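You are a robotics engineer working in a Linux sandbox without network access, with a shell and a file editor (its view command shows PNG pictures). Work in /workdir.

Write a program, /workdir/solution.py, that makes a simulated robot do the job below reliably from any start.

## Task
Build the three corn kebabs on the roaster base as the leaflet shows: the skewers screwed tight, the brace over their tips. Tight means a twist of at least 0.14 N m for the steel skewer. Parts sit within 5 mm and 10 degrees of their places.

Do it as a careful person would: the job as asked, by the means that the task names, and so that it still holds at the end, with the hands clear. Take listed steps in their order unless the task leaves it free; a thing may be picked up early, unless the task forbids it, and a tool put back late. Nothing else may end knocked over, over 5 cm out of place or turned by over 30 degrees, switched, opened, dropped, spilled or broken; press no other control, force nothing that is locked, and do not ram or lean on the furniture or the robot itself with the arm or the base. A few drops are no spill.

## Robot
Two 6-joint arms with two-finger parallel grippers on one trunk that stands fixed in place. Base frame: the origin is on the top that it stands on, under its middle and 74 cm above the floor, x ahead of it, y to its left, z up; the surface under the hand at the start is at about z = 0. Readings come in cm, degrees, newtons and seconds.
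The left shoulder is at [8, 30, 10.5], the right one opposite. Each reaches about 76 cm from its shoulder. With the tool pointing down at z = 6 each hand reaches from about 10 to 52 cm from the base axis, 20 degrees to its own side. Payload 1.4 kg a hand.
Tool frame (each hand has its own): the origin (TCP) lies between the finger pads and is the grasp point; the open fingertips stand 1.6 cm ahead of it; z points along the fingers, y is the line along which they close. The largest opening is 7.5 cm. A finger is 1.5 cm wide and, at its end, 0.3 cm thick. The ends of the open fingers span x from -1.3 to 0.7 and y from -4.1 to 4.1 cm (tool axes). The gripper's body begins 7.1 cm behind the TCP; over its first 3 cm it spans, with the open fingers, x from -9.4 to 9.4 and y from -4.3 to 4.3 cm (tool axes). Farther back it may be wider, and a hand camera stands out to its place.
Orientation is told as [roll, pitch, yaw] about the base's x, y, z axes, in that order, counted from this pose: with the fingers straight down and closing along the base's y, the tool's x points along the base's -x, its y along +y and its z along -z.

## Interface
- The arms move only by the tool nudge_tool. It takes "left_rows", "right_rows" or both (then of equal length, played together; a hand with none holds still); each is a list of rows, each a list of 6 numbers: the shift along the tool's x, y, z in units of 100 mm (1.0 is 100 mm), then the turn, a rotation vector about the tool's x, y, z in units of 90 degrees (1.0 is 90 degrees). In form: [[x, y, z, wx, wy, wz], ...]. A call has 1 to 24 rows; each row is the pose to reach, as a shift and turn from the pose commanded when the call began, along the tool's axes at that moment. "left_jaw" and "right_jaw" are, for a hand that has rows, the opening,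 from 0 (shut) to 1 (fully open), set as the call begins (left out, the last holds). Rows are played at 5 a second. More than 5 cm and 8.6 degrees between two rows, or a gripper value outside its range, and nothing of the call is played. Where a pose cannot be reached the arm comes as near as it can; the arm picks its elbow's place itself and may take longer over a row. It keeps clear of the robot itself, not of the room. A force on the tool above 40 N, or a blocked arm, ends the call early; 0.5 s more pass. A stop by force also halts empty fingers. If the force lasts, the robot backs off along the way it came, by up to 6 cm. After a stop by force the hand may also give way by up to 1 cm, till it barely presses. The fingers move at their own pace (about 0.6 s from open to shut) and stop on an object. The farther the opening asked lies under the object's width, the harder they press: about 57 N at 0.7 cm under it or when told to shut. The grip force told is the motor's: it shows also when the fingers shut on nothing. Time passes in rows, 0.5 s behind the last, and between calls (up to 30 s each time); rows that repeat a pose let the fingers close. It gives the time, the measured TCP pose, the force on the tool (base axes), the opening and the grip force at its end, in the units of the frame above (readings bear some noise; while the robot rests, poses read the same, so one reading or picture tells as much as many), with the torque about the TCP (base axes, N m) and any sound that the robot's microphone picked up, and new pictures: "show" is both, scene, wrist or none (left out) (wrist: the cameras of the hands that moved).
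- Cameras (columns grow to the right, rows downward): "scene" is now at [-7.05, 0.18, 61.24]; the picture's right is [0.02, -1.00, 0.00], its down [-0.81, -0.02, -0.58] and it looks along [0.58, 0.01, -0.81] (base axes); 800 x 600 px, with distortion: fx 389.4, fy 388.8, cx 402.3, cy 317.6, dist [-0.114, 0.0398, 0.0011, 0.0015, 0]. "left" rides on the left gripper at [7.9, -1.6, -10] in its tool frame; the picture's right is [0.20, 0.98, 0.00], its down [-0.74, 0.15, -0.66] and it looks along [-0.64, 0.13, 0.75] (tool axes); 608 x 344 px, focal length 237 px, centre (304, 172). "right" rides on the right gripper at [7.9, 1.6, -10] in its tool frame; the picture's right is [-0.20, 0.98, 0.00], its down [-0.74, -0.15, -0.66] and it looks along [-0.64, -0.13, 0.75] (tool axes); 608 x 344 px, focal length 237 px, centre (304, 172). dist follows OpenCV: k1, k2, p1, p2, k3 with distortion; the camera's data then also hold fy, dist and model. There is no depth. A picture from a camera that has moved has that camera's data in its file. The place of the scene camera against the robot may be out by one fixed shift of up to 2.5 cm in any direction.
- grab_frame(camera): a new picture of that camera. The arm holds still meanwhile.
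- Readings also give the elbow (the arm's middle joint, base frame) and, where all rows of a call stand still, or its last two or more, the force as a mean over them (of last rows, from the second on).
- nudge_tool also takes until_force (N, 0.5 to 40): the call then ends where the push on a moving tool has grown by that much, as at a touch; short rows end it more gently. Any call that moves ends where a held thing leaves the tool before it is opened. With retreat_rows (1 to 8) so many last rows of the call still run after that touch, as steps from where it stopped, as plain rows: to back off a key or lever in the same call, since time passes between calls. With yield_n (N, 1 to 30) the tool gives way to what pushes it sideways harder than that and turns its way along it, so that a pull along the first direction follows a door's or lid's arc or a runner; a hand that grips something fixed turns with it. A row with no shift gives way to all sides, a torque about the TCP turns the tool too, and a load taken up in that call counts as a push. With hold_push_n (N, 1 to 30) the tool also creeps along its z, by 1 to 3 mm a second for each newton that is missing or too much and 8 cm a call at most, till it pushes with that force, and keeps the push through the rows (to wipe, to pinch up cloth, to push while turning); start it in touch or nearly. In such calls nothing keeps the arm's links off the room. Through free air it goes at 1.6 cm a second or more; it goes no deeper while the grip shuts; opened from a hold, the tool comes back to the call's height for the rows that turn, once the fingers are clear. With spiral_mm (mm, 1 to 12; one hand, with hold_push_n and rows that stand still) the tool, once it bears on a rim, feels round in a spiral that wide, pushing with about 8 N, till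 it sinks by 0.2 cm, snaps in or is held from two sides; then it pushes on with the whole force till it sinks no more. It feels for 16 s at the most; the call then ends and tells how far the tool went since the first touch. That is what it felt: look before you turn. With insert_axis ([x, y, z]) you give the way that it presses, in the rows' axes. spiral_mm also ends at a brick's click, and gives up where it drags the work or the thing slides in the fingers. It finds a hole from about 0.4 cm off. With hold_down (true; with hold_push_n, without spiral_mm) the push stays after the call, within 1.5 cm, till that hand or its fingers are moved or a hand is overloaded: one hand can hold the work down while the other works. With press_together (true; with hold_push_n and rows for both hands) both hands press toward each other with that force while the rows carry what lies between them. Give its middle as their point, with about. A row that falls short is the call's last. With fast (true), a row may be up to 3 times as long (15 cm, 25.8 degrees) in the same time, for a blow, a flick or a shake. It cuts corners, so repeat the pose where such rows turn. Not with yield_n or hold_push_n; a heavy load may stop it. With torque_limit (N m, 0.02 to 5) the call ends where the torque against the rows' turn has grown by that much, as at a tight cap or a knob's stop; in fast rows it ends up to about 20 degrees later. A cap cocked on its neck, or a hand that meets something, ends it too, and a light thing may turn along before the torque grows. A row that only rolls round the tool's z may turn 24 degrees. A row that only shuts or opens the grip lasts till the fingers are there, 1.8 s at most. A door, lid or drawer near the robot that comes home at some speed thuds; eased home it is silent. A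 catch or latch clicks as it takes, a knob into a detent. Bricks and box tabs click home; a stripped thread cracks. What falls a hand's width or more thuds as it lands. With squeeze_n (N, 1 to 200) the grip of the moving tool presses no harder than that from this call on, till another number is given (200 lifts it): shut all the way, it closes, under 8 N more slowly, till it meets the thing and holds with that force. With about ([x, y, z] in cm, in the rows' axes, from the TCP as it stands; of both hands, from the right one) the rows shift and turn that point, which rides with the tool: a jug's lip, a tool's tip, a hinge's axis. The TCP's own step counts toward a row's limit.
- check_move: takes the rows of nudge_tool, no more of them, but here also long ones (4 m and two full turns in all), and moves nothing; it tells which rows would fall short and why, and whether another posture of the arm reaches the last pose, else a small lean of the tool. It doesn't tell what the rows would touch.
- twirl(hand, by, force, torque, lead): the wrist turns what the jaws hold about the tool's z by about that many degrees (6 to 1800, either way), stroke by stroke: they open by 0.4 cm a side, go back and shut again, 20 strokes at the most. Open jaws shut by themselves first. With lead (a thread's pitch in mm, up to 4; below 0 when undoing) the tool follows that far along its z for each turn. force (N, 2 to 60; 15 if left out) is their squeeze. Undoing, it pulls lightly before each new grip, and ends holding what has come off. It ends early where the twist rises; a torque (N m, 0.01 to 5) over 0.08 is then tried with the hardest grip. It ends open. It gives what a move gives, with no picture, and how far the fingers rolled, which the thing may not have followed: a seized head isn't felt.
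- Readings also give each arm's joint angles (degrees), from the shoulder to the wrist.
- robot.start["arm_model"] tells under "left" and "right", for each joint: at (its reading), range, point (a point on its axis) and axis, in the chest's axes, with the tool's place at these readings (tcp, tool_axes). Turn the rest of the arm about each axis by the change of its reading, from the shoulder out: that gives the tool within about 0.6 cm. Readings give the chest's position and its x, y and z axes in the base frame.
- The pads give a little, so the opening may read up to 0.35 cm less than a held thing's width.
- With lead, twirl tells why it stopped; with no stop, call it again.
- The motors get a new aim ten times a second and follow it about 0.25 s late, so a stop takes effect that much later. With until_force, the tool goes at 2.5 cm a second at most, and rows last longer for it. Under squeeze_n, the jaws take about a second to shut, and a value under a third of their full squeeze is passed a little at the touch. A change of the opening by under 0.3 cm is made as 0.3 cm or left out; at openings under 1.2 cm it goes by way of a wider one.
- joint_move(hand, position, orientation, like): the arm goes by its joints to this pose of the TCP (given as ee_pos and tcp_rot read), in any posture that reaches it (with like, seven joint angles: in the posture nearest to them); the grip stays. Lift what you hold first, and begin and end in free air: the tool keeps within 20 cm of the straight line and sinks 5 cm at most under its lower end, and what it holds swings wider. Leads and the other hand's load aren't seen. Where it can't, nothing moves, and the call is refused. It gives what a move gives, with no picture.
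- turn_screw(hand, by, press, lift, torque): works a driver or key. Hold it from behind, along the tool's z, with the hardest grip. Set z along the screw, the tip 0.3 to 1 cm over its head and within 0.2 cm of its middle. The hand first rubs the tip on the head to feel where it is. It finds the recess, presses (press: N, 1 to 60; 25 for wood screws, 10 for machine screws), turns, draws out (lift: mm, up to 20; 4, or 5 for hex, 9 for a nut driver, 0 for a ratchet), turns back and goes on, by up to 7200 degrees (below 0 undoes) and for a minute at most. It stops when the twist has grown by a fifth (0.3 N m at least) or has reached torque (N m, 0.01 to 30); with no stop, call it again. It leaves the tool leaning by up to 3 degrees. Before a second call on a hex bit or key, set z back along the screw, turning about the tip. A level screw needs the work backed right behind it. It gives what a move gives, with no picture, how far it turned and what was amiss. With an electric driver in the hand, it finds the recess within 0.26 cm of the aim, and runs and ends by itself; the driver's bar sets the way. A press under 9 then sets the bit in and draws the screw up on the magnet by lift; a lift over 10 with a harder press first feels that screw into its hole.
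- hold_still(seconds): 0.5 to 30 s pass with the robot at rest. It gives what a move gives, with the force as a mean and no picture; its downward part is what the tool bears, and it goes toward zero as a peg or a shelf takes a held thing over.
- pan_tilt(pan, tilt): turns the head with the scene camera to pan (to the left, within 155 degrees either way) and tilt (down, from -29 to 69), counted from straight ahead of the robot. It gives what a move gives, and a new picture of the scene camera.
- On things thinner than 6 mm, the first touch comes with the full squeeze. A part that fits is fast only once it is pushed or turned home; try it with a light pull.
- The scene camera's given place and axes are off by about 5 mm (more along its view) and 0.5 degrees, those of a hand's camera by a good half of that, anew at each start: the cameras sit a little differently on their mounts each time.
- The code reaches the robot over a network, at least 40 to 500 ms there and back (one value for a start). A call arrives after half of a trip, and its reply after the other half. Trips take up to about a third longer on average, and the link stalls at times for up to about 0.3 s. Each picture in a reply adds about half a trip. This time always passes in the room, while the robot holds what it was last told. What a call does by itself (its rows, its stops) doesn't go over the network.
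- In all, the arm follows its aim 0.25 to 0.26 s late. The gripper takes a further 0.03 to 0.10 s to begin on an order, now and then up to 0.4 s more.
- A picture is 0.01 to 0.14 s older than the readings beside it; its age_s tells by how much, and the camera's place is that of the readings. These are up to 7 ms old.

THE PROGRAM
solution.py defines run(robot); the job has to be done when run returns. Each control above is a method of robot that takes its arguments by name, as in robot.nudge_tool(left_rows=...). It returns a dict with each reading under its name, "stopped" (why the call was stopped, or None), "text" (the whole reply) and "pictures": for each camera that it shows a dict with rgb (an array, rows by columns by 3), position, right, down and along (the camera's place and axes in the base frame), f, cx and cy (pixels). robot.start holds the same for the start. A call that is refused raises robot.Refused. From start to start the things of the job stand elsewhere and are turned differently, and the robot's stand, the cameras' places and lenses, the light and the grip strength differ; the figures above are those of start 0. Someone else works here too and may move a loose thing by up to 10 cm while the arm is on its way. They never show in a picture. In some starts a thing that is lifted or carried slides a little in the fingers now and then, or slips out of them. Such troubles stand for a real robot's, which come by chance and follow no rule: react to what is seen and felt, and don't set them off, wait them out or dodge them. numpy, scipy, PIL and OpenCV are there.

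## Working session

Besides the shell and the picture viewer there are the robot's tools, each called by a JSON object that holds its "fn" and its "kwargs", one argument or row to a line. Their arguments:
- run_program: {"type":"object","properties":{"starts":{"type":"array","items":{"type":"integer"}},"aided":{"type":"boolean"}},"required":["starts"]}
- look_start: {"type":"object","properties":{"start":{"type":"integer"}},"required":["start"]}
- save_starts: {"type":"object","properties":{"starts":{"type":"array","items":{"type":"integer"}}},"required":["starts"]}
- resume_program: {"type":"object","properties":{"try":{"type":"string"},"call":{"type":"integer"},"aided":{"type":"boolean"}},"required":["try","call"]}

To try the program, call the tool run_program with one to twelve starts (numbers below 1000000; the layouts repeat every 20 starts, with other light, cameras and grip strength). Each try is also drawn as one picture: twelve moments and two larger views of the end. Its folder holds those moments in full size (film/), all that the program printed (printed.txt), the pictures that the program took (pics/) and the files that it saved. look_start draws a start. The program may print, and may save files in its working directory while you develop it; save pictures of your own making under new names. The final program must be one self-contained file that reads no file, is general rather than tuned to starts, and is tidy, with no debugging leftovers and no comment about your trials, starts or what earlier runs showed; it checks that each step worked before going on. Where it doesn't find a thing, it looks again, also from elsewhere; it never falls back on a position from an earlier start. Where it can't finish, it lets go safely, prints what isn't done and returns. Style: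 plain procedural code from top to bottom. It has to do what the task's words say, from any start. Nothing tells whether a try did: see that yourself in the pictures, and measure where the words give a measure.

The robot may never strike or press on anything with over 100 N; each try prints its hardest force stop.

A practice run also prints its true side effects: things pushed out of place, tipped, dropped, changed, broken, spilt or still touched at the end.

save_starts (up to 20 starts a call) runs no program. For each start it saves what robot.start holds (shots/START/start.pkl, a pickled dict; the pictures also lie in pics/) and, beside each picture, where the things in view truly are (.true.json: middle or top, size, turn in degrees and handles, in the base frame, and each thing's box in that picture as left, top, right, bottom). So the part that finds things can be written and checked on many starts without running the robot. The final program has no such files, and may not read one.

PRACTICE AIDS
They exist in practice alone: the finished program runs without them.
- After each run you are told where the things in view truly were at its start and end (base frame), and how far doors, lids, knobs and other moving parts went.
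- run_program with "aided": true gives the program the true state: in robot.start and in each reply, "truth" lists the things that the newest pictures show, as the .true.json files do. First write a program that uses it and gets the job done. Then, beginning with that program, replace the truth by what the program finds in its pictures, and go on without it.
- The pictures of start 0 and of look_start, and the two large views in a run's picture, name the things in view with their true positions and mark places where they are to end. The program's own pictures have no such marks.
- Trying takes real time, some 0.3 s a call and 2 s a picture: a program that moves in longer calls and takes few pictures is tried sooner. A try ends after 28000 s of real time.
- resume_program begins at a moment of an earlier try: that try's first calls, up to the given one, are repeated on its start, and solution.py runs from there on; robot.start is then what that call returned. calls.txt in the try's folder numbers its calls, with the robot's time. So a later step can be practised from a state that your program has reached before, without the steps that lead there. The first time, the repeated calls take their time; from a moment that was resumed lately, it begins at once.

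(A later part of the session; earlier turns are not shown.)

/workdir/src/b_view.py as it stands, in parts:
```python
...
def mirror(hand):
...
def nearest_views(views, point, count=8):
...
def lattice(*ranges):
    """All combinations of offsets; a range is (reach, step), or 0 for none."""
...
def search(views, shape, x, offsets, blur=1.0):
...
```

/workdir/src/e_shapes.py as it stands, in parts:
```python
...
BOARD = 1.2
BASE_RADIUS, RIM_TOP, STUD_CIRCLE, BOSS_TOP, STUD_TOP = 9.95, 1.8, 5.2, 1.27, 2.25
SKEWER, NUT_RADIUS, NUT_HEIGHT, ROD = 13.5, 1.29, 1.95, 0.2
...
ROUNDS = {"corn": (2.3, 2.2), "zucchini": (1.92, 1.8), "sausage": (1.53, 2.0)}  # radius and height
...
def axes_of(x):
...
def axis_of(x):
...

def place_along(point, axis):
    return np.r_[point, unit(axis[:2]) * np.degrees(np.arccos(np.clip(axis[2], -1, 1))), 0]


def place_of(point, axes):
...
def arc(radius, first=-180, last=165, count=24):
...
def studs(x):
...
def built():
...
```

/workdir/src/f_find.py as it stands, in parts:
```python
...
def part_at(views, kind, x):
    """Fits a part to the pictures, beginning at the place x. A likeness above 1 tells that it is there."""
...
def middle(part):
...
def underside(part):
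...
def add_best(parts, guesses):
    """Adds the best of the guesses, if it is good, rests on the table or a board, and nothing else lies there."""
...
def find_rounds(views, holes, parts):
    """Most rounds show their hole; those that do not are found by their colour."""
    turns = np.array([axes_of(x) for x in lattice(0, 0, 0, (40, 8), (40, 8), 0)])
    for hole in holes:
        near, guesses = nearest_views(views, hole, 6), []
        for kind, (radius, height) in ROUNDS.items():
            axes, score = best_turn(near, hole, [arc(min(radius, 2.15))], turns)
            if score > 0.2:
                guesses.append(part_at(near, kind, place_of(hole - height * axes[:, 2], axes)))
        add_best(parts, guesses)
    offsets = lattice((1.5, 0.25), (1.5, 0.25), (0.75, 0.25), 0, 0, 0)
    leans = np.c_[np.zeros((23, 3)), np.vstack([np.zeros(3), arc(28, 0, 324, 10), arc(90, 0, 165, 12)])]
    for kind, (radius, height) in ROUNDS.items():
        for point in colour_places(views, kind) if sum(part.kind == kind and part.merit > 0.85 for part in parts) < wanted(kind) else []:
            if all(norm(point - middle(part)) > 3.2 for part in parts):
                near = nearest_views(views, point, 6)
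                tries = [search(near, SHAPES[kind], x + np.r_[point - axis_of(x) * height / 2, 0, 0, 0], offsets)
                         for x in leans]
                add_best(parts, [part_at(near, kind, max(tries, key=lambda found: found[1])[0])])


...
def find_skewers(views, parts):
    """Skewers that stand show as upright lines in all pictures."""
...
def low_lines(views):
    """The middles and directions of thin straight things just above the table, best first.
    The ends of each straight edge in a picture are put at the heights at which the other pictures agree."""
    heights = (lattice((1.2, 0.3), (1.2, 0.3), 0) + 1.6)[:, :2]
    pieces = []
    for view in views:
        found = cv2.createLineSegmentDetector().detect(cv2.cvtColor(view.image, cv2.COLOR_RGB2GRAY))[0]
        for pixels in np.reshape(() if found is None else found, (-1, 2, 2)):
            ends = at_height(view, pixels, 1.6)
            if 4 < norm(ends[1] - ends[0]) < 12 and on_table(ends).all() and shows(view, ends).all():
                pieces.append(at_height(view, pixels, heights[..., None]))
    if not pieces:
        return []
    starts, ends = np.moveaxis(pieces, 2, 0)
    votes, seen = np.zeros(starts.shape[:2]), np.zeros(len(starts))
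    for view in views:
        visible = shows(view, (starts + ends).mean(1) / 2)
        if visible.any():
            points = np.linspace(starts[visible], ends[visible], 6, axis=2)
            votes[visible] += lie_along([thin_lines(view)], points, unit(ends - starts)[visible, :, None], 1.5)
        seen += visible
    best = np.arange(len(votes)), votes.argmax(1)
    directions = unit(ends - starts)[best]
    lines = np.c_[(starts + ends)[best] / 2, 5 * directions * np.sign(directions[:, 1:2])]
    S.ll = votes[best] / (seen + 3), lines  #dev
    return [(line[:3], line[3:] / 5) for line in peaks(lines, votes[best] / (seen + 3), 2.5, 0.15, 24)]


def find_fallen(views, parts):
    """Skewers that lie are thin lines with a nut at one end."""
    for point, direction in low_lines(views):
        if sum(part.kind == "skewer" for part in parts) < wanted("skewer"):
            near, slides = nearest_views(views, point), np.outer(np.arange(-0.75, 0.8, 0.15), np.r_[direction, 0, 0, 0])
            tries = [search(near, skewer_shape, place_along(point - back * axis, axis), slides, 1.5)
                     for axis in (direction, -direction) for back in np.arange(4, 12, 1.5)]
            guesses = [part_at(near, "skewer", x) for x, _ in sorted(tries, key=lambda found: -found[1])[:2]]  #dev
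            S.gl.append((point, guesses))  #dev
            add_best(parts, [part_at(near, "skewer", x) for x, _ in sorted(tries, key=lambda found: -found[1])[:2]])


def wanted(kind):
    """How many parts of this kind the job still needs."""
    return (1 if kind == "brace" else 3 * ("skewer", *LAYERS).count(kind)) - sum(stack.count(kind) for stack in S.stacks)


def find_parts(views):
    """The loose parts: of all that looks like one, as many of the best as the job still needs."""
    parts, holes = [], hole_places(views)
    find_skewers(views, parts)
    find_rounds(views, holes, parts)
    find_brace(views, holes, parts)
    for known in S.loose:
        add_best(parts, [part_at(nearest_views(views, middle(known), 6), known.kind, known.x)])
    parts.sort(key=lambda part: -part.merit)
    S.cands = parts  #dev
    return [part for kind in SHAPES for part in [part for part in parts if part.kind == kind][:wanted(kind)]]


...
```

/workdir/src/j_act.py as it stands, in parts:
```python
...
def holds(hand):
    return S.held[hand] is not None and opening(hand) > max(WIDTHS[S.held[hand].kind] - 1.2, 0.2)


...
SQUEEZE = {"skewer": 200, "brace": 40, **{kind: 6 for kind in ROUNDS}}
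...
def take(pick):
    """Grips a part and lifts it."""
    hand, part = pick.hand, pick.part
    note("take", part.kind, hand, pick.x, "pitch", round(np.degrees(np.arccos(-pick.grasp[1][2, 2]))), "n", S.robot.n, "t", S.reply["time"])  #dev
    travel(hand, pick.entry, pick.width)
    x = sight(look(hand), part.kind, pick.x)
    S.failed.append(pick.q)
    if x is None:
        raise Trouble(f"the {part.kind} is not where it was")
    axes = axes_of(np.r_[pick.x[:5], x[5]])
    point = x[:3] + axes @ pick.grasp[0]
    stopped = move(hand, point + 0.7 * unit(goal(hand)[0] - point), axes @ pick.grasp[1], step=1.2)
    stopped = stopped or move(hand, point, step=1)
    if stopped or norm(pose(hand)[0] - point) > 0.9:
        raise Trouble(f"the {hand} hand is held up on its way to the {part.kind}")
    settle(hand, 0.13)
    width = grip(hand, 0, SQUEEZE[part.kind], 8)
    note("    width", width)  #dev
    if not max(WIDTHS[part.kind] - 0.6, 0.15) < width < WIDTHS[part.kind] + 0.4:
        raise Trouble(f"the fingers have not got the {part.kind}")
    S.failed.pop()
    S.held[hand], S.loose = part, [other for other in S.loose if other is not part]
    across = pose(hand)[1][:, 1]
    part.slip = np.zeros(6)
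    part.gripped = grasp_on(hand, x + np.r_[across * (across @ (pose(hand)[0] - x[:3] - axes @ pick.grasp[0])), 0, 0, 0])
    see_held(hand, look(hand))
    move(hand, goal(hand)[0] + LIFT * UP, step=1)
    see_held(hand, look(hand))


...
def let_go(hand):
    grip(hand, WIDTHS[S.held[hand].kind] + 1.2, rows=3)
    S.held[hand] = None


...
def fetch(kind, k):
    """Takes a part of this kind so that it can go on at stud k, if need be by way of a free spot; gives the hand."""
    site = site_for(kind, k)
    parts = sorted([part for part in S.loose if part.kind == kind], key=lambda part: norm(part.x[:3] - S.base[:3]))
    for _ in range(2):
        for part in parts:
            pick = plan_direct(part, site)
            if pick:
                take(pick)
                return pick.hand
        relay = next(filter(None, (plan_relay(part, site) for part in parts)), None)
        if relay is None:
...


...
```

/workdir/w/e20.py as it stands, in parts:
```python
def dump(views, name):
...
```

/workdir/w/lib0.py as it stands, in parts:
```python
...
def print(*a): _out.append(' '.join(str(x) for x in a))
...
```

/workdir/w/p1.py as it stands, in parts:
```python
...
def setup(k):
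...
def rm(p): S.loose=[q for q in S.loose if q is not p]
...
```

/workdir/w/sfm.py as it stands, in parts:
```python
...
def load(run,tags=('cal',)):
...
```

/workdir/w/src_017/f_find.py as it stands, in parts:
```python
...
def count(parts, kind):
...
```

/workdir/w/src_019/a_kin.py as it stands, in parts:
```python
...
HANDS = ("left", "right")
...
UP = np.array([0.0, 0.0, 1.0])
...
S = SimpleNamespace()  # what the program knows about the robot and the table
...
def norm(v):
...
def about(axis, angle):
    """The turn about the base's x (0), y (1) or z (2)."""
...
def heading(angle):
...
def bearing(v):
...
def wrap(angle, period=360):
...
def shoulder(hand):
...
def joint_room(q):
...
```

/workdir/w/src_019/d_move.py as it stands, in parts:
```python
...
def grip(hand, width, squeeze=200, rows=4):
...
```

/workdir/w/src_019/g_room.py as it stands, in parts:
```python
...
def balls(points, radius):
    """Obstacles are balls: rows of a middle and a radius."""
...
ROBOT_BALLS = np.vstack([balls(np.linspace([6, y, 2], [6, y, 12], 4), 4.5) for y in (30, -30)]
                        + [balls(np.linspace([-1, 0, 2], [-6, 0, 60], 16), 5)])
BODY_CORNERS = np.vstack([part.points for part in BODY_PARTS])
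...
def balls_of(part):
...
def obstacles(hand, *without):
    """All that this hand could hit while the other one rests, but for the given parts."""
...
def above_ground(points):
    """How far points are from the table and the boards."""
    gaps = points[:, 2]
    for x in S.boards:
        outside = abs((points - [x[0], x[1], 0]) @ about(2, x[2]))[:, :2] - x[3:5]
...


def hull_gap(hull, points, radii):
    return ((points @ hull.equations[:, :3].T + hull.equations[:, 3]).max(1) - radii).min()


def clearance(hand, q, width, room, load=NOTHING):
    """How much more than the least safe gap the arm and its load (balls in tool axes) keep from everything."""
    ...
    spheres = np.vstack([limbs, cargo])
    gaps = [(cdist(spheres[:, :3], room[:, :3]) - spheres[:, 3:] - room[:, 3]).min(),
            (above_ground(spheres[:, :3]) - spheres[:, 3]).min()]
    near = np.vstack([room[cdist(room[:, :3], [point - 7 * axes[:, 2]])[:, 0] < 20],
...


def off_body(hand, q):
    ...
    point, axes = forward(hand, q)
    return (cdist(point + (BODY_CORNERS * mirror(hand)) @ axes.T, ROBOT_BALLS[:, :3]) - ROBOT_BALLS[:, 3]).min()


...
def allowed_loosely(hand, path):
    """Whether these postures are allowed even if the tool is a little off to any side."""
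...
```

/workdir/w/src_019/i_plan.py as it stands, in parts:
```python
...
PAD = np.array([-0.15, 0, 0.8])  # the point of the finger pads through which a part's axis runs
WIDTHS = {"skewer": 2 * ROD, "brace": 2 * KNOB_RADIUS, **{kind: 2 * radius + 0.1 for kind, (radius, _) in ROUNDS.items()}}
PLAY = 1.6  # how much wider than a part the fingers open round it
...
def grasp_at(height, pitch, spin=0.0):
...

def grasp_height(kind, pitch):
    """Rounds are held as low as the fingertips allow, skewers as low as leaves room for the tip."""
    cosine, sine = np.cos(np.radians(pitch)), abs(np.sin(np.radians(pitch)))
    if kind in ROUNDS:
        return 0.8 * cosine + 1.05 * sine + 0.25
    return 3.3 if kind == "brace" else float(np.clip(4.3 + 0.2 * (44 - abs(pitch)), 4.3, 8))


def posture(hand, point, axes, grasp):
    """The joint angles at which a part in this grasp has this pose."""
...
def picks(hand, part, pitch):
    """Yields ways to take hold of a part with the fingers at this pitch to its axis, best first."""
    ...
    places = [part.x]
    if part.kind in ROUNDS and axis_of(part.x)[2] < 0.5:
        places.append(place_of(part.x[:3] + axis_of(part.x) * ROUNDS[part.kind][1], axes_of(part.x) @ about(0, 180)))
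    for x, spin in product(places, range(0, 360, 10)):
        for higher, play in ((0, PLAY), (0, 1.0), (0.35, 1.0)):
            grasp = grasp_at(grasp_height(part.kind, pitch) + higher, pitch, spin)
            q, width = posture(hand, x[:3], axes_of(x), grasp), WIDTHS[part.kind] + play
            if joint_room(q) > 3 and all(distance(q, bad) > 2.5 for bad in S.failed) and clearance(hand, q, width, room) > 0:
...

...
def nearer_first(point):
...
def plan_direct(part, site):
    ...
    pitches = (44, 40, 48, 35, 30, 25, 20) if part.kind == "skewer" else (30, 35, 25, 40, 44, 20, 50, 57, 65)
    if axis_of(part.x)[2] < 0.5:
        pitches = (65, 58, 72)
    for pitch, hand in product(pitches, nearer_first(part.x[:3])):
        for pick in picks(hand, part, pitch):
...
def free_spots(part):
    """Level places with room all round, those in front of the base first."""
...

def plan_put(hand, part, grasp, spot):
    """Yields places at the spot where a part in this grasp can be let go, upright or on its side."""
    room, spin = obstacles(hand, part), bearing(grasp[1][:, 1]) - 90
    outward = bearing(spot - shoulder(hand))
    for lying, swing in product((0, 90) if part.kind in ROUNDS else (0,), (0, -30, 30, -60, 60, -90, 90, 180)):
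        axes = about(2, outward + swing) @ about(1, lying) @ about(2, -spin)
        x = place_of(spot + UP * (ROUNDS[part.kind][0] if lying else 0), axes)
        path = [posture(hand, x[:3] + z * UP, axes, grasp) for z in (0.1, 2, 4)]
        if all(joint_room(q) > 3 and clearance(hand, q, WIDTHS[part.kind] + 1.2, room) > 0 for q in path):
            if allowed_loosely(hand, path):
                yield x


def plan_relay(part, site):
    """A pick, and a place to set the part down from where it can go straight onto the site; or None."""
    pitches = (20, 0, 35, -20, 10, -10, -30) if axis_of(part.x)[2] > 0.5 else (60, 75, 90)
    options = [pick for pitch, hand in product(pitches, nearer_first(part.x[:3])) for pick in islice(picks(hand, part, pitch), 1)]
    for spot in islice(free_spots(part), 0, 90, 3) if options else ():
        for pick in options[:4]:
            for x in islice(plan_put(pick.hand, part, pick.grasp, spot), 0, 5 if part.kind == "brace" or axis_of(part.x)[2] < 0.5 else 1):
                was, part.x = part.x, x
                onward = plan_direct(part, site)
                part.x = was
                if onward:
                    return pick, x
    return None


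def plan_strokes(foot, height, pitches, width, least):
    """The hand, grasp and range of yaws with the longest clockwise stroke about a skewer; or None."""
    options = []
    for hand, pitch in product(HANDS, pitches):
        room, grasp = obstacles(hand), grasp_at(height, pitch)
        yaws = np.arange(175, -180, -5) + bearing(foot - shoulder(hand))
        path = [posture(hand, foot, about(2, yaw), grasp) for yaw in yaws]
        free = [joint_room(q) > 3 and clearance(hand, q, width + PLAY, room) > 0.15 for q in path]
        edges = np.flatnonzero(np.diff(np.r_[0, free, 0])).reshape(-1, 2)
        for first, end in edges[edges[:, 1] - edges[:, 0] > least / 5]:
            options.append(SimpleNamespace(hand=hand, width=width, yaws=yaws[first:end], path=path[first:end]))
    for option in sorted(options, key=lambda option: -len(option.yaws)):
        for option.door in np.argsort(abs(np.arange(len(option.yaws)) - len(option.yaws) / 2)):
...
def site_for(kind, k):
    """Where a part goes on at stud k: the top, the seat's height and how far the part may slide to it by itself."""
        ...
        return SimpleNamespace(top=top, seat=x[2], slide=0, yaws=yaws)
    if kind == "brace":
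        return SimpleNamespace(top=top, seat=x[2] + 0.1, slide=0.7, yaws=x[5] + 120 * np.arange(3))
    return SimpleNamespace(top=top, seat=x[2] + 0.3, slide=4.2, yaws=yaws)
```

View /workdir/w/o.png

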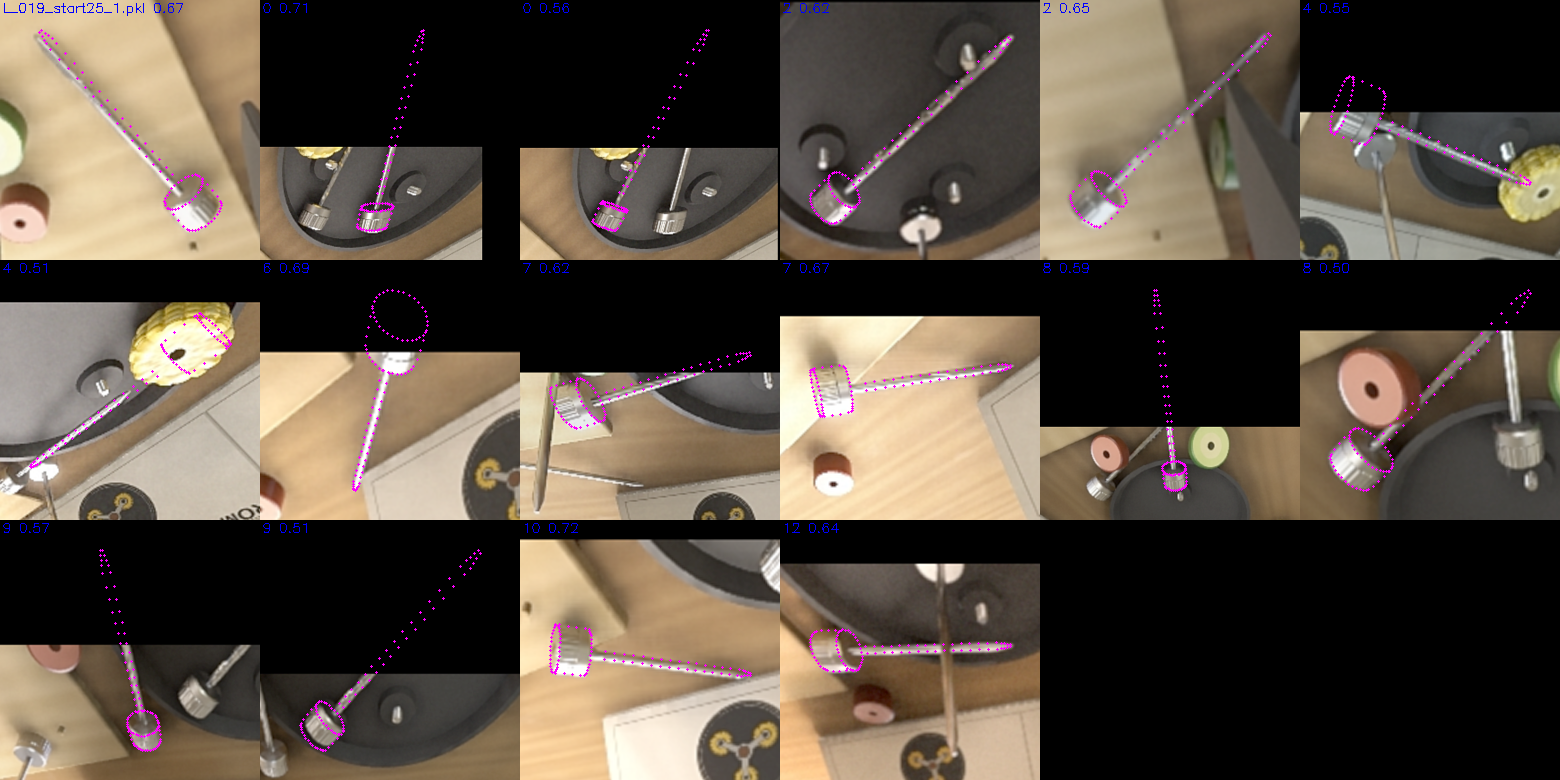

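```bash
cd /workdir && cat w/p1.py; cat > w/sub.py <<'E'
def sub(f,a,b):
    s=open('/workdir/src/'+f).read();assert s.count(a)==1,(f,a,s.count(a));open('/workdir/src/'+f,'w').write(s.replace(a,b))
E
python3 - <<'E'
exec(open('w/sub.py').read())
s=open('src/f_find.py').read()
a=s.index('def find_fallen');b=s.index('def wanted')
s=s[:a]+'''def find_fallen(views, parts):
    """Skewers that lie are thin lines with a nut at one end."""
    guesses = []
    for point, direction in low_lines(views):
        near, slides = nearest_views(views, point), np.outer(np.arange(-0.75, 0.8, 0.15), np.r_[direction, 0, 0, 0])
        tries = [search(near, skewer_shape, place_along(point - back * axis, axis), slides, 1.5)
                 for axis in (direction, -direction) for back in np.arange(4, 12, 1.5)]
        for x, _ in sorted(tries, key=lambda found: -found[1])[:2]:
            x, _ = search(near, skewer_shape, x, lattice(*[(0.45, 0.15)] * 3, (3, 3), (3, 3), 0), 1.5)
            guesses.append(part_at(near, "skewer", x))
    S.gl = guesses  #dev
    for guess in sorted(guesses, key=lambda guess: -guess.merit):
        if missing(parts, "skewer"):
            add_best(parts, [guess])


'''+s[b:]
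open('src/f_find.py','w').write(s)
sub('f_find.py','''def find_parts(views):''','''def missing(parts, kind, merit=0.0):
    return sum(part.kind == kind and part.merit > merit for part in parts) < wanted(kind)


def find_parts(views):''')
sub('f_find.py','''if sum(part.kind == kind and part.merit > 0.85 for part in parts) < wanted(kind) else []''','''if missing(parts, kind, 0.85) else []''')
sub('f_find.py','''    parts.sort(key=lambda part: -part.merit)
''','''    if missing(parts, "skewer"):
        find_fallen(views, parts)
    parts.sort(key=lambda part: -part.merit)
''')
sub('f_find.py','''    S.ll = votes[best] / (seen + 3), lines  #dev
''','')
E
cat > w/ly2.py <<'E'
exec(open('/workdir/w/dev.py').read())
out={}
for d in sys.argv[1:]:
    st,V,T=pickle.load(open('/workdir/runs/020_start%s/dump1.pkl'%d if d.isdigit() else '/workdir/w/cal/'+d,'rb'));vars(S).update(st);S.gl=[]
    parts=[];t0=time.time();find_skewers(V,parts);n=len(parts);t1=time.time()
    find_fallen(V,parts)
    print('==',d,'standing',[(round(p.merit,2)) for p in parts[:n]],'t %.1f'%(time.time()-t1),' '.join('%.2f'%m for m in sorted([g.merit for g in S.gl if all(norm(middle(g)-middle(p))>2.5 for p in parts)])[::-1][:4]))
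    for p in parts[n:]:
        print('   ',p.x[:3]+6.75*axis_of(p.x),'tilt %.0f merit %.2f under %.2f'%(norm(p.x[3:5]),p.merit,underside(p)))
    out[d]=[p.x for p in parts[n:]]
pickle.dump(out,open('/workdir/w/cal/lying.pkl','wb'))
E
python3 w/ly2.py L_019_start25_1.pkl L_019_start25_2.pkl L_019_start25_3.pkl 0 2 4 6 7 8 9 10 12
```

```text
exec(open('w/dev.py').read())
def setup(k):
    S.fault,S.base,S.loose,S.boards,S.fixed=pickle.load(open('w/cal/M%d.pkl'%k,'rb'))
    S.stacks=[[],[],[]];S.failed=[];S.chance=np.random.default_rng(0);S.held={h:None for h in HANDS};S.goal={h:stance(h,*REST) for h in HANDS}
allowed=lambda h,p:True
def rm(p): S.loose=[q for q in S.loose if q is not p]
def carry(kind,site):
    t0=time.process_time()
    c=sorted([p for p in S.loose if p.kind==kind],key=lambda p:norm(p.x[:3]-S.base[:3]))
    for p in c:
        pk=plan_direct(p,site)
        if pk: break
    if not pk:
        for p in c:
            r=plan_relay(p,site)
            if r: break
        if not r:
            print('   ',kind,'NO PLAN',[p.x for p in c]);rm(c[0]);return None
        print('   ',kind,'relay',r[0].hand,p.x,'->',r[1]);p.x=r[1];pk=plan_direct(p,site)
    t1=time.process_time()
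    h=pk.hand;rest=S.goal[h]
    try:
        n1=len(route(h,rest,pk.entry,pk.width,NOTHING))
    except Trouble as e: n1='NOWAY'
    rm(p)
    m=plan_mount(h,kind,pk.grasp,site)
    up=posture(h,pk.x[:3]+2.5*UP,axes_of(pk.x),pk.grasp);hov=posture(h,site.top+3*UP,m.axes,pk.grasp)
    if joint_room(hov)<2: hov=posture(h,site.top+HOVER*UP,m.axes,pk.grasp);print('    lowhover')
    try:
        n2=len(route(h,up,hov,WIDTHS[kind],load_of(SimpleNamespace(kind=kind,grasp=pk.grasp))))
    except Trouble as e: n2='NOWAY'
    pitch=np.degrees(np.arccos(-pk.grasp[1][2,2]))
    print('   ',kind,h,p.x[:5],'pitch %.0f'%pitch,'w %.1f'%(pk.width-WIDTHS[kind]),'slide %.1f'%(m.low-site.seat),'yaw %.0f'%wrap(bearing(-(m.axes@pk.grasp[1])[:,0])),'routes',n1,n2,'cpu %.1f %.1f'%(t1-t0,time.process_time()-t1))
    return m
if __name__=='__main__':
  for k in map(int,sys.argv[1:]):
    setup(k);print('start',k,S.base)
    order=sorted(range(3),key=lambda i:-norm(studs(S.base)[i]-shoulder('right')))
    sk=[]
    for i in order:
        site=site_for("skewer",i);carry("skewer",site)
        s=seat('skewer',i,[])[:3];S.stacks[i]=['skewer']
        t0=time.process_time()
        a=plan_strokes(s,11,(0,15,30),0.4,40);b=plan_strokes(s,1.55,(-22,-30),2.48,20)
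        f=lambda a:a and (a.hand,len(a.yaws)*5-5,int(a.yaws[0]))
        def rr(a,w):
            try: return len(route(a.hand,S.goal[a.hand],a.entry,w,NOTHING))
            except Exception: return 'NOWAY'
        print('      spin',f(a),'tight',f(b),rr(a,2.2),rr(b,4),'cpu %.1f'%(time.process_time()-t0))
    for kind in LAYERS:
        for i in order:
            carry(kind,site_for(kind,i));S.stacks[i].append(kind)
    carry('brace',site_for("brace",0))
    sys.stdout.flush()
== L_019_start25_1.pkl standing [] t 9.6 0.46 0.46 0.42 0.42
    [ 34.13 -18.6    1.99] tilt 96 merit 0.68 under 1.18
== L_019_start25_2.pkl standing [] t 9.9 0.40 0.40 0.40 0.40
    [ 34.03 -18.7    2.11] tilt 95 merit 0.66 under 1.22
== L_019_start25_3.pkl standing [] t 9.6 0.42 0.41 0.39 0.37
    [ 33.91 -18.67   2.12] tilt 96 merit 0.63 under 1.30
== 0 standing [0.76] t 9.1 0.47 0.47 0.43 0.42
    [32.53 -0.61  1.49] tilt 95 merit 0.72 under 0.63
    [29.65 -3.06  1.46] tilt 95 merit 0.68 under 0.64
== 2 standing [0.63] t 9.4 0.42 0.36 0.35 0.34
    [ 35.69 -11.01   1.72] tilt 99 merit 0.65 under 1.18
    [38.53  4.43  1.78] tilt 92 merit 0.60 under 0.65
== 4 standing [0.55, 0.71] t 9.9 0.54 0.49 0.49 0.46
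    [45.49  7.07  3.  ] tilt 89 merit 0.55 under 1.63
== 6 standing [0.66, 0.6] t 9.8 0.47 0.43 0.42 0.42
    [46.44  3.66  0.92] tilt 95 merit 0.68 under 0.08
== 7 standing [0.54] t 10.2 0.44 0.44 0.43 0.40
    [ 49.47 -25.3    1.33] tilt 102 merit 0.69 under 1.07
    [ 42.04 -13.7    1.86] tilt 95 merit 0.68 under 1.02
== 8 standing [0.72] t 10.1 0.50 0.45 0.45 0.40
    [ 30.89 -11.96   1.93] tilt 91 merit 0.60 under 0.71
== 9 standing [0.68] t 9.9 0.44 0.38 0.36 0.35
    [38.4  -3.67  2.18] tilt 83 merit 0.58 under 0.09
    [37.96  5.31  1.83] tilt 92 merit 0.58 under 0.68
== 10 standing [0.75] t 10.5 0.45 0.44 0.40 0.39
    [49.78  1.16  1.39] tilt 103 merit 0.71 under 1.24
== 12 standing [0.7, 0.59] t 9.9 0.44 0.41 0.41 0.41
    [ 43.88 -11.88   2.5 ] tilt 78 merit 0.64 under -0.12
```

```bash
cd /workdir && python3 - <<'E'
exec(open('w/sub.py').read())
sub('f_find.py','''        if missing(parts, "skewer"):
            add_best''','''        if missing(parts, "skewer", guess.merit):
            add_best''')
sub('f_find.py','''    if missing(parts, "skewer"):
        find_fallen''','''    if missing(parts, "skewer", 0.6):
        find_fallen''')
sub('f_find.py','''def missing(parts, kind, merit=0.0):
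''','''def missing(parts, kind, merit):
    """Whether too few of these parts are better than this."""
''')
sub('e_shapes.py','''def place_along(''','''def lies(x):
    return axis_of(x)[2] < 0.5


def place_along(''')
sub('i_plan.py','''float(np.clip(4.3 + 0.2 * (44 - abs(pitch)), 4.3, 8))''','''min(4.3 + 0.2 * max(44 - abs(pitch), 0, abs(pitch) - 57), 8)''')
sub('i_plan.py','''    """Rounds are held as low as the fingertips allow, skewers as low as leaves room for the tip."""''','''    """Rounds are held as low as the fingertips allow, skewers as low as leaves the hand clear of tip and ground."""''')
sub('i_plan.py','''    if part.kind in ROUNDS and axis_of(part.x)[2] < 0.5:''','''    if part.kind in ROUNDS and lies(part.x):''')
sub('i_plan.py','''        for higher, play in ((0, PLAY), (0, 1.0), (0.35, 1.0)):
            grasp = grasp_at(grasp_height(part.kind, pitch) + higher, pitch, spin)
''','''        point, axes = grasp_at(grasp_height(part.kind, pitch), pitch, spin)
        for higher, play in ((0, PLAY), (0, 1.0), (0.35, 1.0)) + ((0.55, 1.0),) * (part.kind == "skewer"):
            grasp = point + higher * axes_of(x)[2], axes
''')
sub('i_plan.py','''    if axis_of(part.x)[2] < 0.5:
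        pitches = (65, 58, 72)
''','''    if lies(part.x):
        pitches = (65, 58, 72) if part.kind in ROUNDS else ()
''')
sub('i_plan.py','''(0, -30, 30, -60, 60, -90, 90, 180)):''','''(0, -30, 30, -60, 60, -90, 90, -120, 120, 180)):''')
sub('i_plan.py','''    pitches = (20, 0, 35, -20, 10, -10, -30) if axis_of(part.x)[2] > 0.5 else (60, 75, 90)
''','''    pitches = (20, 0, 35, -20, 10, -10, -30)
    if lies(part.x):
        pitches = (60, 75, 90) if part.kind in ROUNDS else (-55, 62, -50, 57, -62, 68, -68)
''')
sub('i_plan.py','''5 if part.kind == "brace" or axis_of(part.x)[2] < 0.5 else 1''','''5 if part.kind == "brace" or lies(part.x) else 1''')
sub('g_room.py','''    """How far points are from the table and the boards."""
    gaps = points[:, 2]
''','''    """How far points are from the table, the boards and the floor of the base."""
    gaps = points[:, 2]
    if S.base is not None:
        gaps = gaps - FLOOR * (np.linalg.norm(points[:, :2] - S.base[:2], axis=1) < BASE_RADIUS)
''')
sub('e_shapes.py','''BASE_RADIUS, RIM_TOP, STUD_CIRCLE, BOSS_TOP, STUD_TOP = 9.95, 1.8, 5.2, 1.27, 2.25''','''BASE_RADIUS, FLOOR, RIM_TOP, STUD_CIRCLE, BOSS_TOP, STUD_TOP = 9.95, 0.55, 1.8, 5.2, 1.27, 2.25''')
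E
cat > w/p2.py <<'E'
import sys
args=sys.argv[1:];__name__='x'
exec(open('w/p1.py').read())
def floor(p):
    p=np.atleast_2d(p).copy();p[:,2]=0
    r=np.linalg.norm(p[:,:2]-S.base[:2],axis=1);h=np.where(r<9.95,np.where(r>9.4,1.8,.55),0.)
    for s in studs(S.base): h=np.where(np.linalg.norm(p[:,:2]-s[:2],axis=1)<1.4,1.27,h)
    for x in S.boards: h=np.where((abs((p-[x[0],x[1],0])@about(2,x[2]))[:,:2]<x[3:5]).all(1),1.2,h)
    return h
def drop(rng,src):
    while True:
        c=src+(S.base[:3]-src)*rng.uniform(0,1)+rng.normal(0,3,3);c[2]=0
        yaw=bearing(S.base[:3]-src)+rng.normal(0,45) if rng.random()<.6 else rng.uniform(0,360)
        f=floor(c+arc(1.2,0,315,8))
        if f.min()!=f.max(): continue
        c[2]=f[0]+1.3;s=np.arange(1,11.6,.2)
        t=np.degrees(np.arctan(((floor(c+s[:,None]*heading(yaw))+np.where(s>11,.1,.2)-c[2])/s).max()))
        if t>15: continue
        ax=heading(yaw)*np.cos(np.radians(t))+UP*np.sin(np.radians(t))
        p=SimpleNamespace(kind='skewer',x=place_along(c-1.9*ax,ax))
        o=np.vstack([S.fixed]+[balls_of(q) for q in S.loose+built()]);b=balls_of(p)
        if (cdist(b[:,:3],o[:,:3])-b[:,3:]-o[:,3]).min()>0: return p,yaw,f[0]
if 1:
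  for k in map(int,args):
    rng=np.random.default_rng(k)
    for n in range(3):
        setup(k);order=sorted(range(3),key=lambda i:-norm(studs(S.base)[i]-shoulder('right')))
        sk=sorted([p for p in S.loose if p.kind=='skewer'],key=lambda p:norm(p.x[:3]-S.base[:3]))
        for i in range(n): S.stacks[order[i]]=['skewer'];rm(sk[i])
        rm(sk[n]);p,yaw,f=drop(rng,sk[n].x[:3]);S.loose.append(p);site=site_for('skewer',order[n])
        t0=time.process_time()
        av={pt:''.join(h[0] for h in HANDS if next(picks(h,p,pt),None)) for pt in (-50,-55,-62,-68,-90,57,62,68,90)}
        t1=time.process_time();r=plan_relay(p,site)
        print(k,n,(p.x[:2]-S.base[:2]).round(),'yaw %.0f floor %.1f tilt %.0f'%(wrap(yaw),f,norm(p.x[3:5])),' '.join('%d%s'%i for i in av.items() if i[1]),'=>',r and (r[0].hand,round(np.degrees(np.arccos(-r[0].grasp[1][2,2]))),r[1][:3].round()),'cpu %.0f'%(time.process_time()-t1),flush=True)
E
(timeout 560 python3 w/p2.py 0 1 2 4 5 6 > w/a1.txt 2>&1 &) ; timeout 560 python3 w/p2.py 7 8 9 10 11 12 > w/a2.txt 2>&1; sleep 5; cat w/a1.txt w/a2.txt
```

```text
0 0 [ 0. -4.] yaw -31 floor 0.6 tilt 88  => None cpu 0
0 1 [ 2. -7.] yaw -165 floor 0.6 tilt 88  => None cpu 1
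0 2 [  9. -22.] yaw -127 floor 1.2 tilt 96 -62r -90r 62r 68r 90r => ('right', 62, array([16.,  0.,  0.])) cpu 1
1 0 [ 5. -1.] yaw -166 floor 0.6 tilt 93 -50lr -55lr -62lr 62l => ('left', 55, array([20.,  8.,  0.])) cpu 1
1 1 [  5. -19.] yaw 96 floor 1.2 tilt 93 -50l -55l -62l -68l -90l 90r => ('left', 55, array([20.,  8.,  0.])) cpu 1
1 2 [  8. -26.] yaw 150 floor 1.2 tilt 96 -55lr => ('left', 55, array([20.,  8.,  0.])) cpu 1
2 0 [  6. -12.] yaw 146 floor 0.0 tilt 77 -90r 90r => None cpu 1
2 1 [  6. -15.] yaw -139 floor 1.2 tilt 96 -50r -55r -62r -68r -90r => ('right', 50, array([22.,  2.,  0.])) cpu 1
2 2 [-1. -8.] yaw 158 floor 0.6 tilt 89  => None cpu 1
4 0 [  3. -18.] yaw 48 floor 1.2 tilt 102 -90l 90l => None cpu 0
4 1 [  6. -18.] yaw 153 floor 1.2 tilt 100  => None cpu 1
4 2 [  3. -21.] yaw 142 floor 1.2 tilt 97 -50lr -55lr -90lr 62r 90r => ('left', 55, array([24.,  8.,  0.])) cpu 1
5 0 [-3. -6.] yaw 107 floor 1.3 tilt 99 -50l -55l -62l -68l -90l 68r 90r => ('left', 50, array([24.,  0.,  0.])) cpu 1
5 1 [  1. -10.] yaw 81 floor 0.6 tilt 96  => None cpu 1
5 2 [  2. -29.] yaw 7 floor 1.2 tilt 102  => None cpu 0
6 0 [  9. -17.] yaw 119 floor 1.2 tilt 93 -50l -55l -62l -68l -90lr 68r 90r => ('left', 55, array([16., 18.,  0.])) cpu 1
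6 1 [ 4. -7.] yaw 156 floor 0.6 tilt 94 -50lr -55lr => ('left', 55, array([16., 18.,  0.])) cpu 1
6 2 [  8. -14.] yaw -166 floor 1.2 tilt 96 -50lr -55lr -62lr -90lr 62l 68l 90l => ('left', 55, array([16., 18.,  0.])) cpu 1
7 0 [ 2. -9.] yaw 61 floor 0.6 tilt 96 -50l -55l 62l 68l => ('left', 62, array([22., -6.,  0.])) cpu 1
7 1 [  1. -17.] yaw -75 floor 1.2 tilt 96 -90r => None cpu 0
7 2 [  7. -39.] yaw -175 floor 0.0 tilt 96 -55r -62r -90r => ('right', 55, array([24., -6.,  0.])) cpu 1
8 0 [  4. -19.] yaw 141 floor 1.2 tilt 101  => None cpu 1
8 1 [  8. -15.] yaw 104 floor 0.0 tilt 83 -50l -55l => ('left', 50, array([22.,  0.,  0.])) cpu 1
8 2 [ 12. -32.] yaw 166 floor 1.2 tilt 96 -62r -90r => ('right', 62, array([32.,  0.,  1.])) cpu 1
9 0 [-0. -6.] yaw -30 floor 0.6 tilt 87 -90r 68r 90r => ('right', 68, array([20.,  6.,  0.])) cpu 1
9 1 [ 3. -5.] yaw 166 floor 0.6 tilt 90  => None cpu 1
9 2 [ 15. -32.] yaw 162 floor 0.0 tilt 88  => None cpu 1
10 0 [ 5. -6.] yaw 122 floor 0.6 tilt 92 -50l -55l -62l -68l -90lr 90r => ('left', 55, array([24., 14.,  0.])) cpu 1
10 1 [ -0. -21.] yaw 168 floor 1.2 tilt 96  => None cpu 1
10 2 [  3. -20.] yaw 64 floor 1.2 tilt 101  => None cpu 1
11 0 [  8. -12.] yaw 82 floor 0.0 tilt 83 -50l => ('left', 50, array([24., 12.,  0.])) cpu 1
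11 1 [  4. -22.] yaw 96 floor 1.2 tilt 93 -50l -55l -68l -90l 90r => ('left', 55, array([24., 12.,  0.])) cpu 1
11 2 [ -1. -23.] yaw 46 floor 1.2 tilt 96 -50l -55l -62l 62l 68l => ('left', 55, array([24., 12.,  0.])) cpu 1
12 0 [  7. -12.] yaw 56 floor 0.0 tilt 96  => None cpu 0
12 1 [-0. -9.] yaw 93 floor 0.6 tilt 92 -68l -90l 68r 90r => ('right', 68, array([22., -6.,  0.])) cpu 1
12 2 [  4. -18.] yaw 76 floor 1.2 tilt 93  => None cpu 1
```

```bash
cd /workdir && python3 - <<'E'
exec(open('w/sub.py').read())
sub('i_plan.py','''def grasp_height(kind, pitch):
    """Rounds are held as low as the fingertips allow, skewers as low as leaves the hand clear of tip and ground."""
''','''def grasp_height(kind, pitch):
    """Rounds are held as low as the fingertips allow, skewers as low as leaves the hand clear of tip and ground,
    or by the nut if the fingers come from the side."""
''')
sub('i_plan.py','''    return 3.3 if kind == "brace" else min(4.3 + 0.2 * max(44 - abs(pitch), 0, abs(pitch) - 57), 8)
''','''    if kind == "brace":
        return 3.3
    return NUT_HEIGHT / 2 if abs(pitch) > 70 else min(4.3 + 0.2 * max(44 - abs(pitch), 0, abs(pitch) - 57), 8)


def girth(kind, grasp):
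    """How wide a part is between the pads."""
    return 2 * NUT_RADIUS if kind == "skewer" and (grasp[0] + grasp[1] @ PAD)[2] < NUT_HEIGHT else WIDTHS[kind]
''')
sub('i_plan.py','''grasp), WIDTHS[part.kind] + play''','''grasp), girth(part.kind, grasp) + play''')
sub('i_plan.py','''(0.35, 1.0)) + ((0.55, 1.0),) * (part.kind == "skewer"):''','''(0.35, 1.0)) + ((0.5, 1.0),) * (part.kind == "skewer"):''')
s=open('src/i_plan.py').read()
a=s.index('def plan_put');b=s.index('def plan_strokes')
s=s[:a]+'''def plan_put(hand, part, grasp, spot):
    """Yields places at the spot where a part in this grasp can be let go, upright or on its side."""
    room, spin = obstacles(hand, part), bearing(grasp[1][:, 1]) - 90
    outward, width = bearing(spot - shoulder(hand)), girth(part.kind, grasp) + 1.2
    leans = {"skewer": (0, 96, -96), "brace": (0,)}.get(part.kind, (0, 90))
    for lean, swing in product(leans, (0, -30, 30, -60, 60, -90, 90, -120, 120, 180)):
        axes = about(2, outward + swing) @ about(1, lean) @ about(2, -spin)
        laid = SimpleNamespace(kind=part.kind, x=place_of(spot, axes))
        laid.x[2] += spot[2] - underside(laid)
        own, path = balls_of(laid), [posture(hand, laid.x[:3] + z * UP, axes, grasp) for z in (0.1, 2, 4)]
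        if (ball_gap(own, room) > 1 and (above_ground(own[:, :3]) - own[:, 3]).min() > -0.6
                and all(joint_room(q) > 3 and clearance(hand, q, width, room) > 0 for q in path) and allowed_loosely(hand, path)):
            yield laid.x


def plan_relay(part, site, pitches=None, onward=plan_direct):
    """A pick, and a place to set the part down from where there is a way onward to the site; or None."""
    if pitches is None:
        pitches = (20, 0, 35, -20, 10, -10, -30)
        if lies(part.x):
            pitches = (60, 75, 90) if part.kind in ROUNDS else (-55, 62, -50, 57, -62, 68, -68)
    options = [pick for pitch, hand in product(pitches, nearer_first(part.x[:3])) for pick in islice(picks(hand, part, pitch), 1)]
    for spot in islice(free_spots(part), 0, 90, 3) if options else ():
        for pick in options[:4]:
            for x in islice(plan_put(pick.hand, part, pick.grasp, spot), 0, 5 if part.kind == "brace" or lies(part.x) else 1):
                was, part.x = part.x, x
                plan = onward(part, site)
                part.x = was
                if plan:
                    return pick, x
    return None


def plan_rescue(part, site):
    """A fallen skewer that cannot be stood up where it lies is first carried to a free spot by its nut."""
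    if part.kind == "skewer" and lies(part.x):
        return plan_relay(part, site, (90, -90, -75, 75, 105, -105, -120, 120, -135), plan_relay)
    return None


'''+s[b:]
open('src/i_plan.py','w').write(s)
sub('g_room.py','''def hull_gap(''','''def ball_gap(some, others):
    return (cdist(some[:, :3], others[:, :3]) - some[:, 3:] - others[:, 3]).min()


def hull_gap(''')
sub('g_room.py','''    gaps = [(cdist(spheres[:, :3], room[:, :3]) - spheres[:, 3:] - room[:, 3]).min(),
            (above_ground(spheres[:, :3]) - spheres[:, 3]).min()]''','''    gaps = [ball_gap(spheres, room), (above_ground(spheres[:, :3]) - spheres[:, 3]).min()]''')
sub('g_room.py','''    return (cdist(point + (BODY_CORNERS * mirror(hand)) @ axes.T, ROBOT_BALLS[:, :3]) - ROBOT_BALLS[:, 3]).min()''','''    return ball_gap(balls(point + (BODY_CORNERS * mirror(hand)) @ axes.T, 0), ROBOT_BALLS)''')
sub('j_act.py','''max(WIDTHS[S.held[hand].kind] - 1.2, 0.2)''','''max(S.held[hand].girth - 1.2, 0.2)''')
sub('j_act.py','''    width = grip(hand, 0, SQUEEZE[part.kind], 8)
''','''    width, part.girth = grip(hand, 0, SQUEEZE[part.kind], 8), girth(part.kind, pick.grasp)
''')
sub('j_act.py','''max(WIDTHS[part.kind] - 0.6, 0.15) < width < WIDTHS[part.kind] + 0.4''','''max(part.girth - 0.6, 0.15) < width < part.girth + 0.4''')
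sub('j_act.py','''WIDTHS[S.held[hand].kind] + 1.2''','''S.held[hand].girth + 1.2''')
sub('j_act.py','''    for _ in range(2):
        for part in parts:''','''    for _ in range(3):
        for part in parts:''')
sub('j_act.py','''(plan_relay(part, site) for part in parts)''','''(plan_relay(part, site) or plan_rescue(part, site) for part in parts)''')
s=open('w/p2.py').read()
s=s.replace("""        av={pt:''.join(h[0] for h in HANDS if next(picks(h,p,pt),None)) for pt in (-50,-55,-62,-68,-90,57,62,68,90)}""","        av={}").replace("r=plan_relay(p,site)","r=plan_relay(p,site) or plan_rescue(p,site)").replace("r[1][:3].round()","r[1][:5].round()")
open('w/p2.py','w').write(s)
E
(timeout 560 python3 w/p2.py 0 1 2 4 5 6 > w/a1.txt 2>&1 &) ; timeout 560 python3 w/p2.py 7 8 9 10 11 12 > w/a2.txt 2>&1; sleep 5; cat w/a1.txt w/a2.txt | sed 's/array//;s/  */ /g'
```

```text
0 0 [ 0. -4.] yaw -31 floor 0.6 tilt 88 => ('right', 90, ([16., 0., 1., 30., 91.])) cpu 3
0 1 [ 2. -7.] yaw -165 floor 0.6 tilt 88 => None cpu 1
0 2 [ 9. -22.] yaw -127 floor 1.2 tilt 96 => ('right', 68, ([16., 0., 0., 0., 0.])) cpu 1
1 0 [ 5. -1.] yaw -166 floor 0.6 tilt 93 => ('left', 55, ([20., 8., 0., 0., 0.])) cpu 1
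1 1 [ 5. -19.] yaw 96 floor 1.2 tilt 93 => ('left', 55, ([20., 8., 0., 0., 0.])) cpu 1
1 2 [ 8. -26.] yaw 150 floor 1.2 tilt 96 => ('right', 90, ([ 20., 8., 1., -33., -90.])) cpu 2
2 0 [ 6. -12.] yaw 146 floor 0.0 tilt 77 => ('right', 75, ([ 24., 4., 1., -45., -85.])) cpu 2
2 1 [ 6. -15.] yaw -139 floor 1.2 tilt 96 => ('right', 90, ([ 24., 4., 1., -45., -85.])) cpu 3
2 2 [-1. -8.] yaw 158 floor 0.6 tilt 89 => None cpu 1
4 0 [ 3. -18.] yaw 48 floor 1.2 tilt 102 => ('left', 90, ([ 24., 8., 1., 61., -74.])) cpu 2
4 1 [ 6. -18.] yaw 153 floor 1.2 tilt 100 => ('right', 90, ([ 24., 8., 1., -55., 79.])) cpu 2
4 2 [ 3. -21.] yaw 142 floor 1.2 tilt 97 => ('left', 55, ([24., 8., 0., 0., 0.])) cpu 1
5 0 [-3. -6.] yaw 107 floor 1.3 tilt 99 => ('left', 50, ([24., 0., 0., 0., 0.])) cpu 1
5 1 [ 1. -10.] yaw 81 floor 0.6 tilt 96 => None cpu 1
5 2 [ 2. -29.] yaw 7 floor 1.2 tilt 102 => ('right', 105, ([24., 0., 1., 49., 82.])) cpu 2
6 0 [ 9. -17.] yaw 119 floor 1.2 tilt 93 => ('left', 55, ([16., 18., 0., 0., 0.])) cpu 1
6 1 [ 4. -7.] yaw 156 floor 0.6 tilt 94 => ('left', 55, ([16., 18., 0., 0., 0.])) cpu 1
6 2 [ 8. -14.] yaw -166 floor 1.2 tilt 96 => ('left', 55, ([16., 18., 0., 0., 0.])) cpu 1
7 0 [ 2. -9.] yaw 61 floor 0.6 tilt 96 => ('left', 62, ([22., -6., 0., 0., 0.])) cpu 1
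7 1 [ 1. -17.] yaw -75 floor 1.2 tilt 96 => ('right', 90, ([22., -6., 1., 53., 80.])) cpu 2
7 2 [ 7. -39.] yaw -175 floor 0.0 tilt 96 => ('right', 55, ([24., -6., 0., 0., 0.])) cpu 1
8 0 [ 4. -19.] yaw 141 floor 1.2 tilt 101 => ('right', 90, ([22., 0., 1., 45., 85.])) cpu 2
8 1 [ 8. -15.] yaw 104 floor 0.0 tilt 83 => ('left', 50, ([22., 0., 0., 0., 0.])) cpu 1
8 2 [ 12. -32.] yaw 166 floor 1.2 tilt 96 => ('right', 90, ([ 22., 0., 1., -45., -85.])) cpu 2
9 0 [-0. -6.] yaw -30 floor 0.6 tilt 87 => ('right', 68, ([20., 6., 0., 0., 0.])) cpu 1
9 1 [ 3. -5.] yaw 166 floor 0.6 tilt 90 => ('left', 90, ([ 20., 6., 1., -48., 83.])) cpu 2
9 2 [ 15. -32.] yaw 162 floor 0.0 tilt 88 => None cpu 1
10 0 [ 5. -6.] yaw 122 floor 0.6 tilt 92 => ('left', 55, ([24., 14., 0., 0., 0.])) cpu 1
10 1 [ -0. -21.] yaw 168 floor 1.2 tilt 96 => ('right', 90, ([ 24., 14., 1., -95., -13.])) cpu 2
10 2 [ 3. -20.] yaw 64 floor 1.2 tilt 101 => ('right', 90, ([ 24., 14., 1., 59., -76.])) cpu 2
11 0 [ 8. -12.] yaw 82 floor 0.0 tilt 83 => None cpu 1
11 1 [ 4. -22.] yaw 96 floor 1.2 tilt 93 => ('left', 55, ([24., 12., 0., 0., 0.])) cpu 1
11 2 [ -1. -23.] yaw 46 floor 1.2 tilt 96 => ('left', 55, ([24., 12., 0., 0., 0.])) cpu 1
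12 0 [ 7. -12.] yaw 56 floor 0.0 tilt 96 => ('right', 90, ([22., -6., 1., 53., 80.])) cpu 2
12 1 [-0. -9.] yaw 93 floor 0.6 tilt 92 => ('right', 68, ([22., -6., 0., 0., 0.])) cpu 1
12 2 [ 4. -18.] yaw 76 floor 1.2 tilt 93 => ('right', 90, ([22., -6., 1., 53., 80.])) cpu 2
```

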